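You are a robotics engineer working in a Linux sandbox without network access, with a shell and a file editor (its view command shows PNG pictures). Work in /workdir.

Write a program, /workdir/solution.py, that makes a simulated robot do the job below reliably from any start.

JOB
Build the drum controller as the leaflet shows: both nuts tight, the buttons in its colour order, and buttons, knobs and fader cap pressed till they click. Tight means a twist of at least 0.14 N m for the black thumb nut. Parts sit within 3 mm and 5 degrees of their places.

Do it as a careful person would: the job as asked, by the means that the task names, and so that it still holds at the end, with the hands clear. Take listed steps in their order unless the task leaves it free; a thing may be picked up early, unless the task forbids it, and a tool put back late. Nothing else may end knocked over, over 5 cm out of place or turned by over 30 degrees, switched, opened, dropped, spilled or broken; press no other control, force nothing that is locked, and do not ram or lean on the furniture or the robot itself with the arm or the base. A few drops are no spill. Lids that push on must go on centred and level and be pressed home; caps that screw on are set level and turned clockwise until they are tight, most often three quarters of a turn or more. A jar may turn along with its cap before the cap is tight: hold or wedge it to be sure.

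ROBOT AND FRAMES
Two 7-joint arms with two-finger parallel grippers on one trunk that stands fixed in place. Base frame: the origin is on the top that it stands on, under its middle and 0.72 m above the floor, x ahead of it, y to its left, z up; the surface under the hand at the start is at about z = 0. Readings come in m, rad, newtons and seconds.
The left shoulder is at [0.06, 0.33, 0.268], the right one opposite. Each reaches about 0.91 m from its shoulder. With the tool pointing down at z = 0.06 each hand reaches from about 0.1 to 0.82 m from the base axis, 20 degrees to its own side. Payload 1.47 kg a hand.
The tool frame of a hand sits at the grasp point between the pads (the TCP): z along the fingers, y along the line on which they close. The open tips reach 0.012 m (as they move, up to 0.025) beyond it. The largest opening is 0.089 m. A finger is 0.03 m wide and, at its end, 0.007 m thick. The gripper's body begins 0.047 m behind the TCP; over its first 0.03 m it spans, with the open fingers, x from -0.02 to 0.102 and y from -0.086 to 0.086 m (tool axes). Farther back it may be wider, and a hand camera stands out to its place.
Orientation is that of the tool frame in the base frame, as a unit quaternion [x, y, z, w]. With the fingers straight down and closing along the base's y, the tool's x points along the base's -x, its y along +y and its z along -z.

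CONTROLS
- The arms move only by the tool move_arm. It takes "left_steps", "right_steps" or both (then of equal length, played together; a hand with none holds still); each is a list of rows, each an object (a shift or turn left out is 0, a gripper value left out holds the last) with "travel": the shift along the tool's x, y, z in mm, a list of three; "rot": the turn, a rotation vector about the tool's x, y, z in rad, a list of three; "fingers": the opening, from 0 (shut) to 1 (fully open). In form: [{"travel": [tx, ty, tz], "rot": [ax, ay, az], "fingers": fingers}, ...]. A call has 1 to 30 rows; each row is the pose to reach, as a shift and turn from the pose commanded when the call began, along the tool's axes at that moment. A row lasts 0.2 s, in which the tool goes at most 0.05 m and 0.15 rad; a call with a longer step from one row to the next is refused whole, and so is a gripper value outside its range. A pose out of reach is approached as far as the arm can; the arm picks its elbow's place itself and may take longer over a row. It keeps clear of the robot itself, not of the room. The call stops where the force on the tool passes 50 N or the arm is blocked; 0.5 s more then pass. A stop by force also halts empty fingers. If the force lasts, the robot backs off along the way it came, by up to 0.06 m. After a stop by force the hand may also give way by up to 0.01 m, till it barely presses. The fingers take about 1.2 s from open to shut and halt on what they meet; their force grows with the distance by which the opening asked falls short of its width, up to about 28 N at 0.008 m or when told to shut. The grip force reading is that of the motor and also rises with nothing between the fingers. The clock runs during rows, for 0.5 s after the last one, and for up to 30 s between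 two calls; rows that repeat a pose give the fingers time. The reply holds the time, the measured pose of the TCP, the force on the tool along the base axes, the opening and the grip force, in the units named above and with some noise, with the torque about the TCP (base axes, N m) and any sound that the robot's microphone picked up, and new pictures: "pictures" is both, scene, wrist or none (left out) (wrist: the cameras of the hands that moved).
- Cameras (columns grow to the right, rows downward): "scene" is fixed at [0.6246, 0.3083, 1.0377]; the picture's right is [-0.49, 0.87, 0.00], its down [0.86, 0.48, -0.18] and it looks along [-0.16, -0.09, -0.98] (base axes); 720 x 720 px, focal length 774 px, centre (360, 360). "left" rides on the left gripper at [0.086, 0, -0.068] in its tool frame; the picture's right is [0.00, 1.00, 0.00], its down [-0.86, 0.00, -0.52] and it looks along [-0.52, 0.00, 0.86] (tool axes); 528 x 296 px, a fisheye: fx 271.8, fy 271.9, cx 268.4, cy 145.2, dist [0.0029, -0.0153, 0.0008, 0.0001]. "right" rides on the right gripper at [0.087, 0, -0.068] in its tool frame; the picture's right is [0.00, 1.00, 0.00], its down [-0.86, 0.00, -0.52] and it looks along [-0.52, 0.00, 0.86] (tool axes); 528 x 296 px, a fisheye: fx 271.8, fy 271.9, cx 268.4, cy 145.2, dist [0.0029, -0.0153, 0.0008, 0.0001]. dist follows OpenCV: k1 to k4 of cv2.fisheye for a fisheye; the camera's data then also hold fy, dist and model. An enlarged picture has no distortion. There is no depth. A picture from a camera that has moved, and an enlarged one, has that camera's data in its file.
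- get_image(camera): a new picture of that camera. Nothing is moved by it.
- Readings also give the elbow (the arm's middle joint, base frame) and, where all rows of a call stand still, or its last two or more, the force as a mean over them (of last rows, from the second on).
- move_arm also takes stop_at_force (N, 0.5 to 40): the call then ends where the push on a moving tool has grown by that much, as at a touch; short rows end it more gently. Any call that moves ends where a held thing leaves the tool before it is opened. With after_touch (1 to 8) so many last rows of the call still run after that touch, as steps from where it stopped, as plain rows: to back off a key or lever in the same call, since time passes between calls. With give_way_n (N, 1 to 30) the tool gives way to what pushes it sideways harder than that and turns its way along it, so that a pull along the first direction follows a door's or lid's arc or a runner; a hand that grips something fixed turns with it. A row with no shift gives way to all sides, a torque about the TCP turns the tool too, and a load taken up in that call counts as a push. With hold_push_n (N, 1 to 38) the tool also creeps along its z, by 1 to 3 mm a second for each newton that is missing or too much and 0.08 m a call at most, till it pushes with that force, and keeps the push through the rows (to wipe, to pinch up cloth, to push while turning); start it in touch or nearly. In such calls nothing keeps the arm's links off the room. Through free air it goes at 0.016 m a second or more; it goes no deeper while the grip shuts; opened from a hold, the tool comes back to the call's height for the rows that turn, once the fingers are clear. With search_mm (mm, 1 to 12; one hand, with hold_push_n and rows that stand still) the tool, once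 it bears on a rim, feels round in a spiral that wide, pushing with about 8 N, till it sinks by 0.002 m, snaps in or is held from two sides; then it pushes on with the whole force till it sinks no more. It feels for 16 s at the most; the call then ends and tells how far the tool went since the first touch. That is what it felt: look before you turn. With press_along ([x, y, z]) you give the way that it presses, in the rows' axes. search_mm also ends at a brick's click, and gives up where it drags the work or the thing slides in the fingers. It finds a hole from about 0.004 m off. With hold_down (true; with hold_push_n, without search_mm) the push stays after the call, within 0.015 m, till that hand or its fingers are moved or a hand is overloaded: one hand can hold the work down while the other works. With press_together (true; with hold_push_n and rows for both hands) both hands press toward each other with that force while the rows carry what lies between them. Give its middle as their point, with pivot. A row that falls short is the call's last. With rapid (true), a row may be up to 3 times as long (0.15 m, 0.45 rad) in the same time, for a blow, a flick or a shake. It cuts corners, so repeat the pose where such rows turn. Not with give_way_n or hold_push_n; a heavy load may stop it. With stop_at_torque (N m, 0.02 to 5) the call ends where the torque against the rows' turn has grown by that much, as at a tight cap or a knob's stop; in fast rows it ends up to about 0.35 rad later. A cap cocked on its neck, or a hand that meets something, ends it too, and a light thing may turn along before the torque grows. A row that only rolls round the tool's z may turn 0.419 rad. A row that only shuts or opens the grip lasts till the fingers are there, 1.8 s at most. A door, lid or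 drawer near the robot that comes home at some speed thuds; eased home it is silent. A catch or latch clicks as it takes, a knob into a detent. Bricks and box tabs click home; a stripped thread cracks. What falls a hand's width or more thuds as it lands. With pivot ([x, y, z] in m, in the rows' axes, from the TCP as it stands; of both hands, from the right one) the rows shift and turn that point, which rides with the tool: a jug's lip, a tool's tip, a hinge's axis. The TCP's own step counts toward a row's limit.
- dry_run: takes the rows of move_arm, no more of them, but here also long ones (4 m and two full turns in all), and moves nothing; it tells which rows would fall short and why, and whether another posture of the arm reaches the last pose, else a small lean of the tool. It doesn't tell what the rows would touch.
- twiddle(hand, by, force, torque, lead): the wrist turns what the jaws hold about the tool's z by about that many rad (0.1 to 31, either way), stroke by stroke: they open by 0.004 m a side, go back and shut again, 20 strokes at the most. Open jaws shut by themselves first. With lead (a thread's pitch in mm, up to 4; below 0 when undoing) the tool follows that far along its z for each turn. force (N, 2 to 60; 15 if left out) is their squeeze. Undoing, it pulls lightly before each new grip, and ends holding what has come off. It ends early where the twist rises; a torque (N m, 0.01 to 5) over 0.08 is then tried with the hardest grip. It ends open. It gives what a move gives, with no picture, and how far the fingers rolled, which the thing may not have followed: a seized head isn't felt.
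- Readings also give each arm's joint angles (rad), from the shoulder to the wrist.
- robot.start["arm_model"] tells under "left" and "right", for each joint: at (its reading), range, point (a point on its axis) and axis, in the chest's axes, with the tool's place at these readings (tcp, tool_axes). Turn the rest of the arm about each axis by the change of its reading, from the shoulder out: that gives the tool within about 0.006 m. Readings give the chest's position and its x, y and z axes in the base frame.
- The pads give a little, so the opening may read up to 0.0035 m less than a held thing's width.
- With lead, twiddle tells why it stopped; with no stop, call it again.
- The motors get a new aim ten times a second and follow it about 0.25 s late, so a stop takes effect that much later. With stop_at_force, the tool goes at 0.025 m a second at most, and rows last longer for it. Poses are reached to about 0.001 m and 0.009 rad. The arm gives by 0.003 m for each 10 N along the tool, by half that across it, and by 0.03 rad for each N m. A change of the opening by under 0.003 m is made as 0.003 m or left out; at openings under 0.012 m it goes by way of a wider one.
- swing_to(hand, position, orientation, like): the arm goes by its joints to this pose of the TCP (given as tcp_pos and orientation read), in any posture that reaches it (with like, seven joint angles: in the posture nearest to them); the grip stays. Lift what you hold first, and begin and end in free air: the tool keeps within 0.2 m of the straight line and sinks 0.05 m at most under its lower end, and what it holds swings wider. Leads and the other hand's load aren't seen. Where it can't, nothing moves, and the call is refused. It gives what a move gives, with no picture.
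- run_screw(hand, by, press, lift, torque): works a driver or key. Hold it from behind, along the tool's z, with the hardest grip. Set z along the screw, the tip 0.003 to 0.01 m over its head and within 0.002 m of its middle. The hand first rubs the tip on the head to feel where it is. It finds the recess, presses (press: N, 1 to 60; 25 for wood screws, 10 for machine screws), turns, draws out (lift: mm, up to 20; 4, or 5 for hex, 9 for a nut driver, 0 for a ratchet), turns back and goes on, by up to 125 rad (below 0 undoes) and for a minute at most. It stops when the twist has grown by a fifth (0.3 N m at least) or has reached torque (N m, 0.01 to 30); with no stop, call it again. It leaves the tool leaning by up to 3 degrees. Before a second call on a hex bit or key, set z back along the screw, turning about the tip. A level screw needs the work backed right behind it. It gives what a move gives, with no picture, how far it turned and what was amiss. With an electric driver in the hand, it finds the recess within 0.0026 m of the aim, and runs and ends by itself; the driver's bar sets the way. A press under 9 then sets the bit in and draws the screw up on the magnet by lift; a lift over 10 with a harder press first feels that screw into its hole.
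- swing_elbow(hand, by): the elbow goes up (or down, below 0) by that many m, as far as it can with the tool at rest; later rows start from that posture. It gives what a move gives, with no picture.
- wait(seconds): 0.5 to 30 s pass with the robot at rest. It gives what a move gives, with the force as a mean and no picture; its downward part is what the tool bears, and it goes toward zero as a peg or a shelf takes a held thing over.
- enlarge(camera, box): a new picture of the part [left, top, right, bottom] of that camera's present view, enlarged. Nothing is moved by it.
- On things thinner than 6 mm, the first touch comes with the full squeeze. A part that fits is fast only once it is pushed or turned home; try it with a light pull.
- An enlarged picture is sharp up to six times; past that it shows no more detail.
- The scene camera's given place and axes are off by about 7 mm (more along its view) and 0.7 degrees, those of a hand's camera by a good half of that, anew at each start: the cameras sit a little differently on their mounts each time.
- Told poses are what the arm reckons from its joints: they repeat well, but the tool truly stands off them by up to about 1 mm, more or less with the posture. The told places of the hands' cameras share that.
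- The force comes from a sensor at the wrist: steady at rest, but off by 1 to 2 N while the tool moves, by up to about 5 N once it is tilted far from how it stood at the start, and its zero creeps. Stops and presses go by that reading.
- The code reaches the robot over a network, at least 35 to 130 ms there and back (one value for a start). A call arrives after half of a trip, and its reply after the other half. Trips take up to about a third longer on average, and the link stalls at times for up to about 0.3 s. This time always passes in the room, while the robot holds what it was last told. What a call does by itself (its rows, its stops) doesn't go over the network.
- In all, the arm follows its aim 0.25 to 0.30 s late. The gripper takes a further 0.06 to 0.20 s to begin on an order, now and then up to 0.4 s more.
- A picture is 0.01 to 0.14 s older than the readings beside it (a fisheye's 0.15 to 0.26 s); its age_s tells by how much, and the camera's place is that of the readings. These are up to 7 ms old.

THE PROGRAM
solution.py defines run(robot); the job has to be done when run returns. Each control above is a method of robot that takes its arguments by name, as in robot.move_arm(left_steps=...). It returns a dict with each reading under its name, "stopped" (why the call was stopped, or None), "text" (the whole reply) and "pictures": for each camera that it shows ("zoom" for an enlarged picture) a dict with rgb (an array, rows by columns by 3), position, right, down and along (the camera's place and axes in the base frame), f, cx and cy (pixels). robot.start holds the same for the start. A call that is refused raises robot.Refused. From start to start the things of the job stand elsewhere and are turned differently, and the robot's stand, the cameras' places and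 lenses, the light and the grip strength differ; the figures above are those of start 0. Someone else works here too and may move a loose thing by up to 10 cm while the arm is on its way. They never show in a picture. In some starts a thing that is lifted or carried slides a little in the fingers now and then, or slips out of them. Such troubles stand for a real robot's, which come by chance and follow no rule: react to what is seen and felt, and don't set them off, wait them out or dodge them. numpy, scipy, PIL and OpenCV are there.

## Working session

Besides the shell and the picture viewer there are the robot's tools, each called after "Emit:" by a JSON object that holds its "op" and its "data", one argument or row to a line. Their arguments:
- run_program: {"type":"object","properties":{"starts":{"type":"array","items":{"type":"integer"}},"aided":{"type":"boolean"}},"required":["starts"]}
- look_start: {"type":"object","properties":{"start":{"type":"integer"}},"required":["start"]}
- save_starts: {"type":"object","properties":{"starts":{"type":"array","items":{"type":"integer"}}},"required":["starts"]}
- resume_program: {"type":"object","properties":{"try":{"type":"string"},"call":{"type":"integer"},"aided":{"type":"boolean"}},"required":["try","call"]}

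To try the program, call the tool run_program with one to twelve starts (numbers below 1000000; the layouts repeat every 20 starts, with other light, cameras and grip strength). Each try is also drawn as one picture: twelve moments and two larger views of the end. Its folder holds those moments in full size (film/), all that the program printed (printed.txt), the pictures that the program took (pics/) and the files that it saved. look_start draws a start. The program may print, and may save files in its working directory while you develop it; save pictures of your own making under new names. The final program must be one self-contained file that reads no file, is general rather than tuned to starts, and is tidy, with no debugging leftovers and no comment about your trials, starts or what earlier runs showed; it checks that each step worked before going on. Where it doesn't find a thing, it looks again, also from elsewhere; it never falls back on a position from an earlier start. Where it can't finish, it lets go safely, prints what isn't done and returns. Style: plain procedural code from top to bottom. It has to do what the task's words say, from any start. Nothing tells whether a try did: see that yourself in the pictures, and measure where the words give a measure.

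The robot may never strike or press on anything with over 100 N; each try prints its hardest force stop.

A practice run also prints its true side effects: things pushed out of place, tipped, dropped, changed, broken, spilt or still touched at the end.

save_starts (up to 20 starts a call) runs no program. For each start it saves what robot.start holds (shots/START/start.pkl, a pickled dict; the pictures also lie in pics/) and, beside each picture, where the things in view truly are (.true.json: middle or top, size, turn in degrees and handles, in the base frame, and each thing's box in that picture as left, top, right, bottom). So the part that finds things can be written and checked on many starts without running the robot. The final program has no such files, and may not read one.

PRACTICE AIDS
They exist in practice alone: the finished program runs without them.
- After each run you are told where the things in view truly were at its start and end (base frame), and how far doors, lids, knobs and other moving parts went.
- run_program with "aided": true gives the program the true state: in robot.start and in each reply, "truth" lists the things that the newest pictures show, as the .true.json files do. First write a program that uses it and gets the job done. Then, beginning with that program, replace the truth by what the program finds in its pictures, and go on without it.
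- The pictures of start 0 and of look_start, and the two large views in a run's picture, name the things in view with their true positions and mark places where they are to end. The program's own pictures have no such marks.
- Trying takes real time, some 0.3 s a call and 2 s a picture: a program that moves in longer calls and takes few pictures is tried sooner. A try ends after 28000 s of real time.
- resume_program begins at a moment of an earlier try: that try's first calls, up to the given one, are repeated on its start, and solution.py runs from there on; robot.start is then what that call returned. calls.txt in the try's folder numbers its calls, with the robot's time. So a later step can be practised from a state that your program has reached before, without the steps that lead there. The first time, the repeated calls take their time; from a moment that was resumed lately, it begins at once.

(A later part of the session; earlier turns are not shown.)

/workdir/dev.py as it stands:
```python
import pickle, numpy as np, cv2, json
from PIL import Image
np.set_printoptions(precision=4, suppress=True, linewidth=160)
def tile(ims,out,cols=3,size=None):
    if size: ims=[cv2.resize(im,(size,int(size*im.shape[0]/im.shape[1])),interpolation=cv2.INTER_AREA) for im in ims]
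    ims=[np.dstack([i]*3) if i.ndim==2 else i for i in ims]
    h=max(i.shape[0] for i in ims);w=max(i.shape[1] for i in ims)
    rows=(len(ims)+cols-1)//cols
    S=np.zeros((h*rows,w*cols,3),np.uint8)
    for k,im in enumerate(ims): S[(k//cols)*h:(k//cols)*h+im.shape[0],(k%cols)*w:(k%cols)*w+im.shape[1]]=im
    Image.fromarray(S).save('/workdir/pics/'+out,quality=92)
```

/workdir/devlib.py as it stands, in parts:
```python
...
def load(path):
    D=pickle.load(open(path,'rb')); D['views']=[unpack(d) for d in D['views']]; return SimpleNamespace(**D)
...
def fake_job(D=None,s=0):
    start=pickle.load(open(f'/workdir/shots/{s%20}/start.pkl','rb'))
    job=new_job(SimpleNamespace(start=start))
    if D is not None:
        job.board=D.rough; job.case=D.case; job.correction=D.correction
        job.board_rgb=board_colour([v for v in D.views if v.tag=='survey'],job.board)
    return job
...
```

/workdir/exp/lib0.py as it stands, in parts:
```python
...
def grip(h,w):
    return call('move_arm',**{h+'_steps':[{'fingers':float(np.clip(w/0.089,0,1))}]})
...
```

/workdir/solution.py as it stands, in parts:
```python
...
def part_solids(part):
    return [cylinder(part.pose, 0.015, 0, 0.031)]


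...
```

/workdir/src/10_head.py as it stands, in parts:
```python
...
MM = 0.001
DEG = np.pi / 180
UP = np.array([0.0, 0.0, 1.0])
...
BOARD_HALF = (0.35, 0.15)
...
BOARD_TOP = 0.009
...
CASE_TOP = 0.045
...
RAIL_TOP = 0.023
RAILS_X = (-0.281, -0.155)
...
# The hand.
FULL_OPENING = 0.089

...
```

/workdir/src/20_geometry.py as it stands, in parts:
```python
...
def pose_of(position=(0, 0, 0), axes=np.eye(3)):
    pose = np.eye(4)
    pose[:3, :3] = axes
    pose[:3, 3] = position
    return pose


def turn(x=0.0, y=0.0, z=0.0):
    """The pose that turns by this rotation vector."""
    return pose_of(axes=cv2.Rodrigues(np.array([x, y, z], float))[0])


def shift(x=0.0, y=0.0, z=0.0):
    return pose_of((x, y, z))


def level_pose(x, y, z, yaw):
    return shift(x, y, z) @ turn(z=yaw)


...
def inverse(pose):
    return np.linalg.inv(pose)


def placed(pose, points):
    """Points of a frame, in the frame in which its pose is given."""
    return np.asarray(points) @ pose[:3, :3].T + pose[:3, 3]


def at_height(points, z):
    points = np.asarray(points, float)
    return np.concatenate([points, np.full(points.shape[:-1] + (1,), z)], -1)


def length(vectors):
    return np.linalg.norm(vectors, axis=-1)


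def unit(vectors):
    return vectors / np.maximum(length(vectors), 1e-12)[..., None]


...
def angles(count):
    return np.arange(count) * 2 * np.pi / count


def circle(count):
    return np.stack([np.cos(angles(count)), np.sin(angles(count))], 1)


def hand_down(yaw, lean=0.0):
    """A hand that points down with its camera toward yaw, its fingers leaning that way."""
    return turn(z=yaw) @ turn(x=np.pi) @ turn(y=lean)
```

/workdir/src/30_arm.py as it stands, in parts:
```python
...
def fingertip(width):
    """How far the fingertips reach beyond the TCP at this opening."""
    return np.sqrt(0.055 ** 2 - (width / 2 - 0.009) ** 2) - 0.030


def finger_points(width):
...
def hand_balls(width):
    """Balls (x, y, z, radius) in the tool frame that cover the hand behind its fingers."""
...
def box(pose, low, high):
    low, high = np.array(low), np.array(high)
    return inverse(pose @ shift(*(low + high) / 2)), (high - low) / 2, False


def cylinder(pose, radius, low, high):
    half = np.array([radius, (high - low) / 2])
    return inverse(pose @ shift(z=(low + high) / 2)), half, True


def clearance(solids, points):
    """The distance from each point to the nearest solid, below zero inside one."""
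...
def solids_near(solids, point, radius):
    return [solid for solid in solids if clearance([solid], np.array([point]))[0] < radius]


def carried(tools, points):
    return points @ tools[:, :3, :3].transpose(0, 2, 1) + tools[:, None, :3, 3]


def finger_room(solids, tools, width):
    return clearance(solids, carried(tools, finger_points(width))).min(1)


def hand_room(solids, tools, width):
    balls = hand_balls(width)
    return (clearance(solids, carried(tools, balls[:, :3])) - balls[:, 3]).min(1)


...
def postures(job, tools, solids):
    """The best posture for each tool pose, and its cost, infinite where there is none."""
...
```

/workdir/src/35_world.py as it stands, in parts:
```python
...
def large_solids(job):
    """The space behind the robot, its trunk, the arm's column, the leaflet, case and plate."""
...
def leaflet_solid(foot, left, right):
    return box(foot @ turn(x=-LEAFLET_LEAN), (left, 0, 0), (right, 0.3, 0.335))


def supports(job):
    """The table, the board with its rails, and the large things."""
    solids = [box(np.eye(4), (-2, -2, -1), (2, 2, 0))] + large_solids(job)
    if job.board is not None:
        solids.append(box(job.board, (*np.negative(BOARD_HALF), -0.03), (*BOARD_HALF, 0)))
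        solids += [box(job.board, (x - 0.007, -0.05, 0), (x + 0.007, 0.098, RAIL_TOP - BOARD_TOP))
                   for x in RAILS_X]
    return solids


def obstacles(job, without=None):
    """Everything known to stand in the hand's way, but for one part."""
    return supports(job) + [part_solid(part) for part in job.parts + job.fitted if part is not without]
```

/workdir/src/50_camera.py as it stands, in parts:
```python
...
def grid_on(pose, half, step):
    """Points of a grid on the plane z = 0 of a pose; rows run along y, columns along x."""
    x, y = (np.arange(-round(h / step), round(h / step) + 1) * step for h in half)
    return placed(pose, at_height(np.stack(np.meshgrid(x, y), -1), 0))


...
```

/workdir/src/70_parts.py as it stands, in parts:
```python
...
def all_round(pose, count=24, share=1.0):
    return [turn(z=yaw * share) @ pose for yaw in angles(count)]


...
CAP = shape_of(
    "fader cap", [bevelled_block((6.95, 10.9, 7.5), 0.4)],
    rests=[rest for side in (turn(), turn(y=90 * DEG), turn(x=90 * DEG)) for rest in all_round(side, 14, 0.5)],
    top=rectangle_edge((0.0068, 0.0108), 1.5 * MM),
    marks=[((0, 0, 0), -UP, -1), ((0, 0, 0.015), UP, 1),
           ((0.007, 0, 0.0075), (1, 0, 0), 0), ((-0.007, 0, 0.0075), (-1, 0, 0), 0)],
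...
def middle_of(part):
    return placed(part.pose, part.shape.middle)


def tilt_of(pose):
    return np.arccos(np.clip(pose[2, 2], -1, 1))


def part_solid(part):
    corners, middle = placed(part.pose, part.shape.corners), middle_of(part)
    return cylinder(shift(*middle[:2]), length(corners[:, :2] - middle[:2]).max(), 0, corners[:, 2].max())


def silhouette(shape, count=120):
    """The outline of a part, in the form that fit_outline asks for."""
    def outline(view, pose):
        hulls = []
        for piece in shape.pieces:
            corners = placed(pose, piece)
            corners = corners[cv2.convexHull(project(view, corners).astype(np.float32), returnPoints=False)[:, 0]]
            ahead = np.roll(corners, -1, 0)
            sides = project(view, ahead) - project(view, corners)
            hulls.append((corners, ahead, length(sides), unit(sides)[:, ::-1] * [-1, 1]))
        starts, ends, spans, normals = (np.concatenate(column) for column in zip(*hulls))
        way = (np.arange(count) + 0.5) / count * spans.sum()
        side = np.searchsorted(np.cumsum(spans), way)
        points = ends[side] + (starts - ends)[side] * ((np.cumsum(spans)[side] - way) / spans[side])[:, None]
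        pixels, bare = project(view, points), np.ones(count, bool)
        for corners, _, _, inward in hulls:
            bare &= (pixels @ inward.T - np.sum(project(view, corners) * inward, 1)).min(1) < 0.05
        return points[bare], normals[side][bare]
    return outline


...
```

```bash
cd /workdir && cat > src/75_grasp.py <<'EOF'
# ---------------------------------------------------------------- planning grasps

def turn_onto(start, goal, short=0.0):
    """The least turn from one direction to another, stopping short by an angle."""
    angle = np.arccos(np.clip(start @ goal, -1, 1))
    return turn(*unit(np.cross(start, goal)) * (angle - short))


def shortfall(room, wanted):
    return np.clip(1 - room / wanted, 0, None) ** 2


def rate_tools(job, tools, width, without):
    """Postures and costs for tool poses close to things, the cost infinite where one won't do."""
    solids = obstacles(job, without)
    near = solids_near(solids, tools[:, :3, 3].mean(0), 0.3 + np.ptp(tools[:, :3, 3], axis=0).max())
    room = hand_room(near, tools, width)
    joints, costs = np.zeros((len(tools), 7)), np.full(len(tools), np.inf)
    free = room > 2 * MM
    if free.any():
        joints[free], costs[free] = postures(job, tools[free], solids)
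    return joints, costs + 3 * shortfall(room, 0.012)


def finger_cost(job, tools, width, without):
    near = solids_near(obstacles(job, without), tools[:, :3, 3].mean(0), 0.08 + np.ptp(tools[:, :3, 3], axis=0).max())
    room = np.minimum(finger_room(near, tools, width), finger_room(near, tools, width + SPARE_OPENING))
    return np.where(room > MM, 3 * shortfall(room, 4 * MM), np.inf)


def grip_from_above(shape, yaw):
    """The tool's pose in the frame of a part that it holds from above."""
    height, width = shape.grip
    return shift(z=height) @ hand_down(yaw) @ shift(z=-fingertip(width))


def plan_grasp(job, part):
    """A grasp from straight above on an upright part, or None."""
    if tilt_of(part.pose) > DEG:
        return None
    width = part.shape.grip[1]
    tools = np.array([part.pose @ grip_from_above(part.shape, yaw)
                      for yaw in angles(2 if part.shape is CAP else 36)])
    joints, costs = rate_tools(job, tools, width + SPARE_OPENING, part)
    costs += finger_cost(job, tools, width, part)
    best = costs.argmin()
    if np.isfinite(costs[best]):
        return SimpleNamespace(tool=tools[best], joints=joints[best], width=width, cost=costs[best])
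    return None


def closing_lines(part):
    """The near-level directions along which the jaws can close on a part, each with the width
    there and points, midway between the jaws, at which the pads would bear."""
    shape, axes = part.shape, part.pose[:3, :3]
    heights = np.linspace(*shape.waist, 5)
    if shape is CAP:
        lines = [(side * axes[:, 1], 0.022, [(x, 0, z) for x in (-0.0065, 0, 0.0065) for z in heights])
                 for side in (-1, 1)]
        lines += [(side * axes[:, 0], 0.014, [(0, y, z) for y in (-0.0105, 0, 0.0105) for z in heights])
                  for side in (-1, 1)]
    else:
        level = unit(np.cross(UP, axes[:, 2] + 1e-6 * axes[:, 0]))
        lines = [(placed(turn(*angle * axes[:, 2]), level), 2 * shape.corners[:, 0].max(), np.outer(heights, UP))
                 for angle in angles(24)]
    return [(line, width, placed(part.pose, points)) for line, width, points in lines if abs(line[2]) < 0.55]


def righting_turns(part, line):
    """The turns after which a part may be let go, each with a cost. A part that stands on its
    head is first laid on its side; one that lies may be left to tip the last of the way."""
    axis, tilt = part.pose[:3, 2], tilt_of(part.pose)
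    if tilt < 45 * DEG:
        return [(turn_onto(axis, UP), 0)]
    ups = [axis] if tilt < 125 * DEG else [unit(np.cross(line, axis)), unit(np.cross(axis, line))]
    return [(turn_onto(up, UP, short * DEG), (short / 15) ** 2) for up in ups for short in (0, 10, 20)]


def plan_moves(job, part):
    """Ways to take a part at any lean and to set it down the right way up, the best first."""
    leaning = []
    for line, width, points in closing_lines(part):
        down = unit(line * line[2] - UP)
        upright = pose_of(points.mean(0), np.transpose([np.cross(line, down), line, down]))
        leaning += [(upright @ turn(y=lean * DEG) @ shift(z=-fingertip(width)), width, points)
                    for lean in range(-40, 61, 5)]
    joints, reach_costs = rate_tools(job, np.array([tool for tool, _, _ in leaning]), 0.035, part)
    offsets = np.array([shift(x * MM, 0, z * MM) for x in range(-10, 11, 2) for z in range(-4, 9)])
    moves = []
    for i in np.flatnonzero(np.isfinite(reach_costs)):
        tool, width, points = leaning[i]
        tools = tool @ offsets
        on_pad = carried(inverse(tools), points)
        inside = np.minimum(fingertip(width) - on_pad[..., 2], 0.015 - np.abs(on_pad[..., 0]))
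        tools, inside = tools[inside.max(1) > 2.5 * MM], inside[inside.max(1) > 2.5 * MM]
        costs = (reach_costs[i] + 2 * (1 + tool[2, 2]) + 12 * shortfall(inside.max(1), 6 * MM)
                 + 2 * shortfall(np.clip(inside, 0, 6 * MM).mean(1), 6 * MM))
        fingers = np.vstack([finger_points(width)[:36], finger_points(width + SPARE_OPENING)[:36]])
        balls = hand_balls(width + SPARE_OPENING)
        for righting, tipping in righting_turns(part, tool[:3, 1]):
            foot = placed(righting @ part.pose, part.shape.corners)[:, 2].min()
            lowest = np.minimum(carried(righting @ tools, fingers)[..., 2].min(1) - 1.2 * MM,
                                (carried(righting @ tools, balls[:, :3])[..., 2] - balls[:, 3]).min(1) - 8 * MM)
            drops = np.maximum(foot - lowest, 0)
            totals = costs + tipping + (drops / (3 * MM)) ** 2 + 2 * (1 + (righting @ tool)[2, 2])
            if (drops < 7 * MM).any():
                moves.append(SimpleNamespace(tools=tools[drops < 7 * MM], costs=totals[drops < 7 * MM],
                                             drops=drops[drops < 7 * MM], righting=righting,
                                             joints=joints[i], width=width))
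    chosen = []
    for move in sorted(moves, key=lambda move: move.costs.min()):
        if sum(other.cost < move.costs.min() for other in chosen) >= 6:
            break
        costs = move.costs + finger_cost(job, move.tools, move.width, part)
        best = costs.argmin()
        move.tool, move.drop, move.cost = move.tools[best], move.drops[best], costs[best]
        if np.isfinite(move.cost):
            chosen.append(move)
    return sorted(chosen, key=lambda move: move.cost)


def free_spots(job, part):
    """Places on the board, in easy reach, with the most room around them."""
    spots = grid_on(job.board, np.subtract(BOARD_HALF, 0.045), 0.015).reshape(-1, 3)
    reach = length((spots - job.arm.point[0])[:, :2])
    spots = spots[(reach > 0.27) & (reach < 0.62)]
    solids = large_solids(job) + rail_solids(job) + [part_solid(other) for other in job.parts if other is not part]
    room = clearance(solids, spots + 0.012 * UP)
    chosen = []
    while len(chosen) < 10 and room.max() > 0.03:
        chosen.append((spots[room.argmax()], room.max()))
        room[length(spots - chosen[-1][0]) < 0.025] = 0
    return chosen


def plan_setting_down(job, part, move):
    """Where and how turned the tool lets go of a part that it moves, or None."""
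    pose = move.righting @ part.pose
    foot = placed(pose, part.shape.corners)[:, 2].min()
    tool = shift(*-placed(pose, part.shape.middle)[:2], move.drop - foot) @ move.righting @ move.tool
    spots = free_spots(job, part)
    if not spots:
        return None
    tools = np.array([turned for spot, _ in spots for turned in shift(*spot) @ all_round(tool, 18)])
    joints, costs = rate_tools(job, tools, move.width + SPARE_OPENING, part)
    costs += finger_cost(job, tools, move.width, part)
    costs += np.repeat([8 * shortfall(room, 0.07) for _, room in spots], 18)
    best = costs.argmin()
    if np.isfinite(costs[best]):
        return SimpleNamespace(tool=tools[best], joints=joints[best], cost=costs[best])
    return None


EOF
python3 - <<'EOF'
p='/workdir/src/35_world.py'; s=open(p).read()
s=s.replace('''        solids.append(box(job.board, (*np.negative(BOARD_HALF), -0.03), (*BOARD_HALF, 0)))
        solids += [box(job.board, (x - 0.007, -0.05, 0), (x + 0.007, 0.098, RAIL_TOP - BOARD_TOP))
                   for x in RAILS_X]
''','''        solids += [box(job.board, (*np.negative(BOARD_HALF), -0.03), (*BOARD_HALF, 0))] + rail_solids(job)
''').replace('def supports','''def rail_solids(job):
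    return [box(job.board, (x - 0.007, -0.05, 0), (x + 0.007, 0.1, RAIL_TOP - BOARD_TOP)) for x in RAILS_X]


def supports''')
open(p,'w').write(s)
EOF
cat >> devlib.py <<'EOF'
def truth_job(s):
    T=json.load(open(glob.glob(f'/workdir/shots/{s}/pics/*scene*.true.json')[0]))['things']
    job=fake_job(None,s); pl=[t for t in T if t['name']=='face plate'][0]
    job.board=level_pose(*pl['centre'][:2],0.009,pl['yaw']*DEG)@shift(0.217,-0.025)
    c=T[0]; job.case=level_pose(*c['centre'][:2],CASE_TOP,c['yaw']*DEG); job.plate=job.case@shift(z=0.003)
    L=[t for t in T if t['name']=='leaflet'][0]; job.leaflet=leaflet_solid(level_pose(*L['centre'][:2],0,L['yaw']*DEG)@shift(y=-0.1),-0.24,0.24)
    known={}
    for x in pickle.load(open('/workdir/exp/inst.pkl','rb')):
        if x[0]%20==s: known[tuple(x[1]['centre'])]=x[3]
    for t in T:
        if t['size'][0]>0.05: continue
        col=t['name'].split()[0].replace('fader','black'); sh=[x for x in SHAPES[col] if x.name in t['name']][0]
        if t['tilt']<3: pose=level_pose(*t['centre'][:2],round(t['foot_top_z'][0]/0.009)*0.009,t['yaw']*DEG)
        else:
            if tuple(t['centre']) in known: R=pose_of(axes=known[tuple(t['centre'])][:3,:3])
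            else:
                b=placed(inverse(job.board),t['centre']); out=job.board[:3,0] if b[0]>0.35 else -job.board[:3,1]
                R=max([turn(z=t['yaw']*DEG)@turn(x=k*t['tilt']*DEG) for k in(-1,1)],key=lambda R:R[:3,2]@out)
            pose=shift(*t['centre'])@R@shift(*-sh.middle); pose=shift(z=-placed(pose,sh.corners)[:,2].min())@pose
        job.parts.append(SimpleNamespace(colour=col,shape=sh,pose=pose,score=1))
    return job,T
EOF
cp /tmp/inst.pkl exp/inst.pkl
cat > exp/g1.py <<'EOF'
import sys; sys.path.insert(0,'/workdir')
from devlib import *
lean=lambda t:int(round(np.arccos(-t[2,2])/DEG*np.sign(t[2,0]+1e-9)))
for s in map(int,sys.argv[1:]):
    job,T=truth_job(s); line=[]; t0=time.time()
    for p in job.parts:
        if plan_grasp(job,p): continue
        r=length(middle_of(p)[:2]-[0.06,0.33]); M=plan_moves(job,p); tag='%s t%d r%.2f:'%(p.shape.name[-3:],tilt_of(p.pose)/DEG,r)
        for k,m in enumerate(M[:6]):
            d=plan_setting_down(job,p,m)
            if d:
                line.append('%s c%.1f%s L%d>%d u%d d%.0f'%(tag,m.cost,'#%d'%k if k else '',lean(m.tool),lean(d.tool),tilt_of(m.righting@p.pose)/DEG+.5,m.drop*1e3)); break
        else: line.append('%s FAIL(%d)'%(tag,len(M)))
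    print(s,' | '.join(line),round(time.time()-t0),flush=True)
EOF
python3 exp/g1.py $(seq 0 9) > /tmp/g1a.txt 2>&1 & python3 exp/g1.py $(seq 10 19) > /tmp/g1b.txt 2>&1; wait; cat /tmp/g1a.txt /tmp/g1b.txt
```

```text
Traceback (most recent call last):
  File "/workdir/exp/g1.py", line 8, in <module>
    r=length(middle_of(p)[:2]-[0.06,0.33]); M=plan_moves(job,p); tag='%s t%d r%.2f:'%(p.shape.name[-3:],tilt_of(p.pose)/DEG,r)
                                              ~~~~~~~~~~^^^^^^^
  File "/workdir/src/75_grasp.py", line 98, in plan_moves
    fingers = np.vstack([finger_points(width)[:36], finger_points(width + SPARE_OPENING)[:36]])
                                                                          ^^^^^^^^^^^^^
NameError: name 'SPARE_OPENING' is not defined
Traceback (most recent call last):
  File "/workdir/exp/g1.py", line 7, in <module>
    if plan_grasp(job,p): continue
       ~~~~~~~~~~^^^^^^^
  File "/workdir/src/75_grasp.py", line 44, in plan_grasp
    joints, costs = rate_tools(job, tools, width + SPARE_OPENING, part)
                                                   ^^^^^^^^^^^^^
NameError: name 'SPARE_OPENING' is not defined
```

```bash
cd /workdir && sed -i 's/^FULL_OPENING = 0.089/FULL_OPENING = 0.089\nSPARE_OPENING = 0.01/' src/10_head.py; export OMP_NUM_THREADS=1; python3 exp/g1.py $(seq 0 9) > /tmp/g1a.txt 2>&1 & python3 exp/g1.py $(seq 10 19) > /tmp/g1b.txt 2>&1; wait; cat /tmp/g1a.txt /tmp/g1b.txt
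```

```text
0 nut t90 r0.27: c3.6 L-5>65 u20 d0 | ton t0 r0.74: c0.1 L10>10 u0 d0 | nob t0 r0.20: c0.8 L-20>-20 u0 d0 5
1 nut t0 r0.18: c0.8 L-25>-25 u0 d0 | nut t0 r0.24: c0.5 L-15>-15 u0 d0 | ton t0 r0.12: c0.9 L-35>-35 u0 d0 | ton t81 r0.47: c1.2 L-35>46 u0 d0 | ton t0 r0.17: c0.5 L-25>-25 u0 d0 | nob t0 r0.15: c1.2 L-30>-30 u0 d0 | cap t18 r0.41: c1.4 L-10>-28 u0 d0 8
2 nut t89 r0.12: FAIL(0) | ton t0 r0.23: c0.1 L-15>-15 u0 d0 | ton t0 r0.16: c0.5 L-30>-30 u0 d0 | ton t82 r0.46: c1.3 L-35>48 u0 d0 | nob t0 r0.20: c0.8 L-20>-20 u0 d0 6
3 nut t0 r0.17: c0.9 L-25>-25 u0 d0 | ton t0 r0.81: c0.5 L25>25 u0 d0 | ton t0 r0.26: c0.1 L-10>-10 u0 d0 | ton t0 r0.18: c0.4 L-25>-25 u0 d0 | nob t0 r0.21: c0.8 L-20>-20 u0 d0 | cap t0 r0.49: c1.0 L-5>-5 u0 d0 8
4 nut t0 r0.11: c1.6 L-40>-40 u0 d0 | nut t0 r0.19: c0.7 L-20>-20 u0 d0 | ton t82 r0.55: c1.2 L-35>47 u0 d0 | ton t82 r0.27: c1.5 L-40>42 u0 d0 | ton t82 r0.36: c1.1 L-35>47 u0 d0 | ton t82 r0.62: c1.2 L-35>47 u0 d0 | ton t0 r0.20: c0.3 L-20>-20 u0 d0 | nob t0 r0.15: c1.3 L-25>-25 u0 d0 | nob t0 r0.18: c0.9 L-25>-25 u0 d0 10
5 nut t0 r0.24: c0.5 L-15>-15 u0 d0 | nut t0 r0.23: c0.5 L-15>-15 u0 d0 | ton t0 r0.17: c0.4 L-25>-25 u0 d0 | ton t81 r0.38: FAIL(0) | ton t0 r0.16: c0.5 L-30>-30 u0 d0 | ton t85 r0.56: c2.9 L-20>65 u0 d0 | ton t84 r0.60: c4.8 L-16>69 u10 d0 | nob t90 r0.34: FAIL(0) 14
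6 nut t0 r0.20: c0.7 L-20>-20 u0 d0 | nut t0 r0.12: c1.4 L-35>-35 u0 d0 | ton t82 r0.33: c1.3 L-35>47 u0 d0 | ton t82 r0.48: c1.1 L-35>47 u0 d0 | nob t0 r0.17: c1.1 L-25>-25 u0 d0 | nob t0 r0.19: c1.0 L-25>-25 u0 d0 7
7 ton t0 r0.19: c0.3 L-20>-20 u0 d0 | ton t0 r0.23: c0.1 L-15>-15 u0 d0 | ton t81 r0.36: c1.2 L-35>46 u0 d0 | nob t0 r0.46: c0.6 L0>0 u0 d0 | nob t0 r0.24: c0.6 L-15>-15 u0 d0 10
8 nut t0 r0.22: c0.6 L-15>-15 u0 d0 | nut t90 r0.42: c3.2 L-5>65 u20 d0 | ton t0 r0.76: c0.1 L15>15 u0 d0 | ton t82 r0.66: c1.2 L-35>47 u0 d0 | ton t0 r0.81: c0.4 L25>25 u0 d0 7
9 ton t82 r0.40: c1.2 L-35>47 u0 d0 | ton t0 r0.77: c0.1 L15>15 u0 d0 | ton t0 r0.18: c0.4 L-25>-25 u0 d0 | ton t0 r0.22: c0.2 L-15>-15 u0 d0 | nob t86 r0.22: c3.8 L-35>31 u20 d1 7
10 nut t0 r0.24: c0.5 L-15>-15 u0 d0 | ton t81 r0.21: c1.1 L-35>46 u0 d0 | ton t0 r0.19: c0.3 L-20>-20 u0 d0 | ton t82 r0.53: c1.2 L-35>47 u0 d0 | ton t0 r0.76: c0.1 L15>15 u0 d0 | nob t90 r0.30: c3.4 L-5>65 u20 d1 | nob t0 r0.15: c1.2 L-30>-30 u0 d0 9
11 nut t0 r0.23: c0.5 L-15>-15 u0 d0 | ton t82 r0.72: c2.8 L-16>68 u10 d0 | ton t0 r0.17: c0.4 L-25>-25 u0 d0 | ton t82 r0.43: c1.2 L-35>47 u0 d0 | ton t0 r0.22: c0.2 L-15>-15 u0 d0 | nob t0 r0.19: c0.9 L-20>-20 u0 d0 | nob t0 r0.17: c1.1 L-25>-25 u0 d0 | cap t17 r0.44: c5.5 L30>47 u0 d0 11
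12 nut t0 r0.19: c0.8 L-25>-25 u0 d0 | ton t81 r0.49: c1.1 L-35>46 u0 d0 | ton t81 r0.67: c1.3 L-30>51 u0 d1 | ton t0 r0.24: c0.1 L-10>-10 u0 d0 | ton t0 r0.24: c0.1 L-15>-15 u0 d0 | ton t0 r0.18: c0.4 L-25>-25 u0 d0 | ton t0 r0.23: c0.1 L-15>-15 u0 d0 | nob t0 r0.17: c1.0 L-25>-25 u0 d0 9
13 nut t0 r0.25: c0.4 L-10>-10 u0 d0 | ton t0 r0.24: c0.1 L-15>-15 u0 d0 | ton t0 r0.79: c0.2 L20>20 u0 d0 | ton t0 r0.85: c0.9 L40>40 u0 d0 | nob t0 r0.25: c0.6 L-10>-10 u0 d0 | cap t176 r0.47: c2.8 L55>-33 u90 d0 9
14 nut t0 r0.16: c1.0 L-30>-30 u0 d0 | ton t0 r0.75: c0.1 L10>10 u0 d0 | ton t0 r0.21: c0.2 L-20>-20 u0 d0 | ton t82 r0.32: c1.2 L-35>47 u0 d0 | ton t81 r0.46: c1.2 L-30>51 u0 d1 | ton t0 r0.22: c0.2 L-15>-15 u0 d0 | nob t0 r0.19: c1.0 L-25>-25 u0 d0 7
15 nut t0 r0.17: c0.9 L-25>-25 u0 d0 | ton t82 r0.57: c1.1 L-35>47 u0 d0 | ton t0 r0.24: c0.1 L-15>-15 u0 d0 | ton t0 r0.22: c0.2 L-15>-15 u0 d0 | ton t82 r0.70: c1.2 L-35>47 u0 d0 | nob t0 r0.20: c0.8 L-20>-20 u0 d0 8
16 nut t88 r0.24: c3.4 L-15>63 u10 d1 | nut t89 r0.17: FAIL(0) | ton t0 r0.17: c0.5 L-30>-30 u0 d0 | ton t81 r0.13: c1.4 L-40>41 u0 d0 | ton t81 r0.33: c1.2 L-35>47 u0 d0 | ton t84 r0.50: c1.3 L-35>49 u0 d0 | ton t0 r0.16: c0.5 L-30>-30 u0 d0 | nob t0 r0.15: c1.2 L-30>-30 u0 d0 | cap t91 r0.39: c3.3 L-20>61 u10 d1 9
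17 nut t0 r0.17: c0.9 L-25>-25 u0 d0 | nut t175 r0.20: c7.3 L-30>35 u110 d4 | ton t0 r0.17: c0.4 L-25>-25 u0 d0 | ton t80 r0.64: c1.1 L-35>45 u0 d0 | ton t81 r0.51: c1.2 L-35>47 u0 d0 | ton t0 r0.23: c0.1 L-15>-15 u0 d0 | ton t0 r0.74: c0.1 L10>10 u0 d0 | nob t0 r0.11: c1.8 L-35>-35 u0 d0 10
18 nut t0 r0.24: c0.5 L-15>-15 u0 d0 | nut t0 r0.25: c0.4 L-10>-10 u0 d0 | ton t0 r0.18: c0.4 L-25>-25 u0 d0 | ton t0 r0.25: c0.1 L-10>-10 u0 d0 | ton t82 r0.59: c1.2 L-30>52 u0 d1 | nob t86 r0.19: c9.9 L56>-21 u10 d0 7
19 nut t29 r0.41: c0.5 L7>28 u0 d0 | nut t0 r0.24: c1.1 L-30>-30 u0 d0 | ton t0 r0.20: c0.3 L-20>-20 u0 d0 | ton t84 r0.62: c1.3 L-35>50 u0 d0 | ton t79 r0.76: c2.0 L15>70 u10 d0 | nob t86 r0.31: c2.9 L-10>66 u10 d1 | nob t0 r0.20: c0.8 L-20>-20 u0 d0 | cap t0 r0.38: c0.6 L0>0 u0 d0 15
```

```bash
cd /workdir && python3 - <<'EOF'
p='/workdir/src/75_grasp.py'; s=open(p).read()
s=s.replace('''                 for angle in angles(24)]
    return [''','''                 for angle in angles(24)]
    end_face = at_height(length(shape.pieces[0][:, :2]).min() * circle(12), shape.height / 2)
    lines += [(side * axes[:, 2], shape.height, end_face) for side in (-1, 1) if shape is not CAP]
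    return [''')
a=s.index('def righting_turns'); b=s.index('def plan_moves')
s=s[:a]+'''def righting_turns(part, line):
    """The turns after which a part may be let go, each with a cost. A part that lies may be left
    to tip the last of the way, and one on its head is first laid on its side. Where there is
    no room for either, it is moved as it is."""
    axis, tilt = part.pose[:3, 2], tilt_of(part.pose)
    if tilt < 55 * DEG:
        return [(turn_onto(axis, UP), 0)]
    turns = [(np.eye(4), 5 if tilt < 125 * DEG else 15)]
    if abs(line @ axis) > 0.5:
        return turns
    if tilt < 125 * DEG:
        return turns + [(turn_onto(axis, UP, short * DEG), (short / 15) ** 2) for short in (0, 10, 15, 20)]
    return turns + [(turn_onto(side * unit(np.cross(line, axis)), UP, short * DEG), (short / 8) ** 2)
                    for side in (-1, 1) for short in (0, 8)]


def lean_cost(tool):
    lean = np.arccos(-tool[2, 2])
    return lean ** 2 + (max(lean - 52 * DEG, 0) / (8 * DEG)) ** 2


'''+s[b:]
s=s.replace("2 * (1 + tool[2, 2])","lean_cost(tool)").replace("2 * (1 + (righting @ tool)[2, 2])","lean_cost(righting @ tool)").replace("lean = np.arccos(-tool[2, 2])","lean = np.pi - tilt_of(tool)")
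open(p,'w').write(s)
p='/workdir/src/70_parts.py'; s=open(p).read()
a=s.index('def part_solid'); b=s.index('def silhouette')
s=s[:a]+'''def part_solids(parts):
    solids = []
    for part in parts:
        for piece in part.shape.pieces:
            low, high = piece.min(0), piece.max(0)
            solids.append(box(part.pose, low, high) if part.shape is CAP
                          else cylinder(part.pose, high[0], low[2], high[2]))
    return solids


'''+s[b:]
open(p,'w').write(s)
EOF
sed -i 's/\[part_solid(part) for part in job.parts + job.fitted if part is not without\]/part_solids(part for part in job.parts + job.fitted if part is not without)/' src/35_world.py
sed -i 's/\[part_solid(other) for other in job.parts if other is not part\]/part_solids(other for other in job.parts if other is not part)/' src/75_grasp.py
sed -i 's/if plan_grasp(job,p): continue/if tilt_of(p.pose)<0.1: continue/' exp/g1.py
export OMP_NUM_THREADS=1; python3 exp/g1.py 0 2 5 9 10 11 > /tmp/g1a.txt 2>&1 & python3 exp/g1.py 13 16 17 18 19 > /tmp/g1b.txt 2>&1; wait; cat /tmp/g1a.txt /tmp/g1b.txt
```

```text
0 nut t90 r0.27: c4.6 L-15>55 u20 d2 4
2 nut t89 r0.12: c10.6 L-35>-35 u90 d0 | ton t82 r0.46: c1.3 L-35>48 u0 d0 2
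5 ton t81 r0.38: c3.2 L-29>46 u10 d1 | ton t85 r0.56: c1.4 L-35>50 u0 d0 | ton t84 r0.60: c1.3 L-35>49 u0 d0 | nob t90 r0.34: c6.1 L0>0 u90 d0 10
9 ton t82 r0.40: c1.2 L-35>47 u0 d0 | nob t86 r0.22: c3.7 L-35>36 u15 d2 4
10 ton t81 r0.21: c1.2 L-35>46 u0 d0 | ton t82 r0.53: c1.2 L-35>47 u0 d0 | nob t90 r0.30: c4.5 L-35>35 u20 d2 7
11 ton t82 r0.72: c3.1 L-38>38 u10 d1 | ton t82 r0.43: c1.3 L-35>47 u0 d0 | cap t17 r0.44: c5.5 L30>47 u0 d0 4
13 cap t176 r0.47: c3.0 L50>-38 u90 d0 2
16 nut t88 r0.24: c4.4 L-15>53 u20 d2 | nut t89 r0.17: c6.9 L-35>-35 u90 d0 | ton t81 r0.13: c1.5 L-40>41 u0 d0 | ton t81 r0.33: c1.2 L-35>47 u0 d0 | ton t84 r0.50: c1.3 L-35>49 u0 d0 | cap t91 r0.39: c4.0 L-20>56 u15 d0 10
17 nut t175 r0.20: c9.9 L-25>52 u98 d5 | ton t80 r0.64: c1.2 L-35>45 u0 d0 | ton t81 r0.51: c1.2 L-35>47 u0 d0 5
18 ton t82 r0.59: c1.2 L-30>52 u0 d1 | nob t86 r0.19: c6.4 L-20>-20 u86 d0 3
19 nut t29 r0.41: c0.5 L7>28 u0 d0 | ton t84 r0.62: c1.3 L-35>50 u0 d0 | ton t79 r0.76: c3.2 L-18>55 u15 d0 | nob t86 r0.31: c3.6 L-10>56 u20 d0 14
```

```bash
cd /workdir && ls && wc -l src/*.py && cat build.sh
```

```text
__pycache__
build.sh
dev.py
devlib.py
exp
mk.sh
pics
runs
sheet.py
shots
solution.py
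src
start0
survey.py
   54 src/10_head.py
   65 src/20_geometry.py
  149 src/30_arm.py
   45 src/35_world.py
  119 src/40_motion.py
  181 src/50_camera.py
   37 src/55_colour.py
  205 src/60_assembly.py
  277 src/70_parts.py
  166 src/75_grasp.py
    7 src/90_run.py
 1305 total
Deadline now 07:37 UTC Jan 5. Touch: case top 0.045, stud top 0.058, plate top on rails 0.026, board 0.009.
Stud d6 x13 (tip d4), shaft d6 x15 (tip d4), lever 8x3 x13 at X=42. Plate 3 thick; stud hole d6.8; handle legs (+-99; 4,-56) d8 foot d11, top 27.5; rails X=+-62, 10 wide.
Button body d24 z0-18, flange d29 18-20.5, cap d23 to 30.5 (top d20). Nut boss d13.5x4 + disc d22x10, hole d6.4. Knob d20x17 (top d17.4).
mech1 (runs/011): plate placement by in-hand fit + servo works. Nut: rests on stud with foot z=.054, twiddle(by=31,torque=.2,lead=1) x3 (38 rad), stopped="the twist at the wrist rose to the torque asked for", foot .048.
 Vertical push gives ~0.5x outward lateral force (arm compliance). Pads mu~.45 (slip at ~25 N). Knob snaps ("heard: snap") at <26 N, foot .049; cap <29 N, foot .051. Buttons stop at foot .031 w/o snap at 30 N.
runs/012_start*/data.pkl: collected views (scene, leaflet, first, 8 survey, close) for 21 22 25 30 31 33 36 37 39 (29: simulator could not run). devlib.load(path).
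#!/bin/bash
cd /workdir; cat src/*.py "$@" > solution.py; python3 -m py_compile solution.py
```

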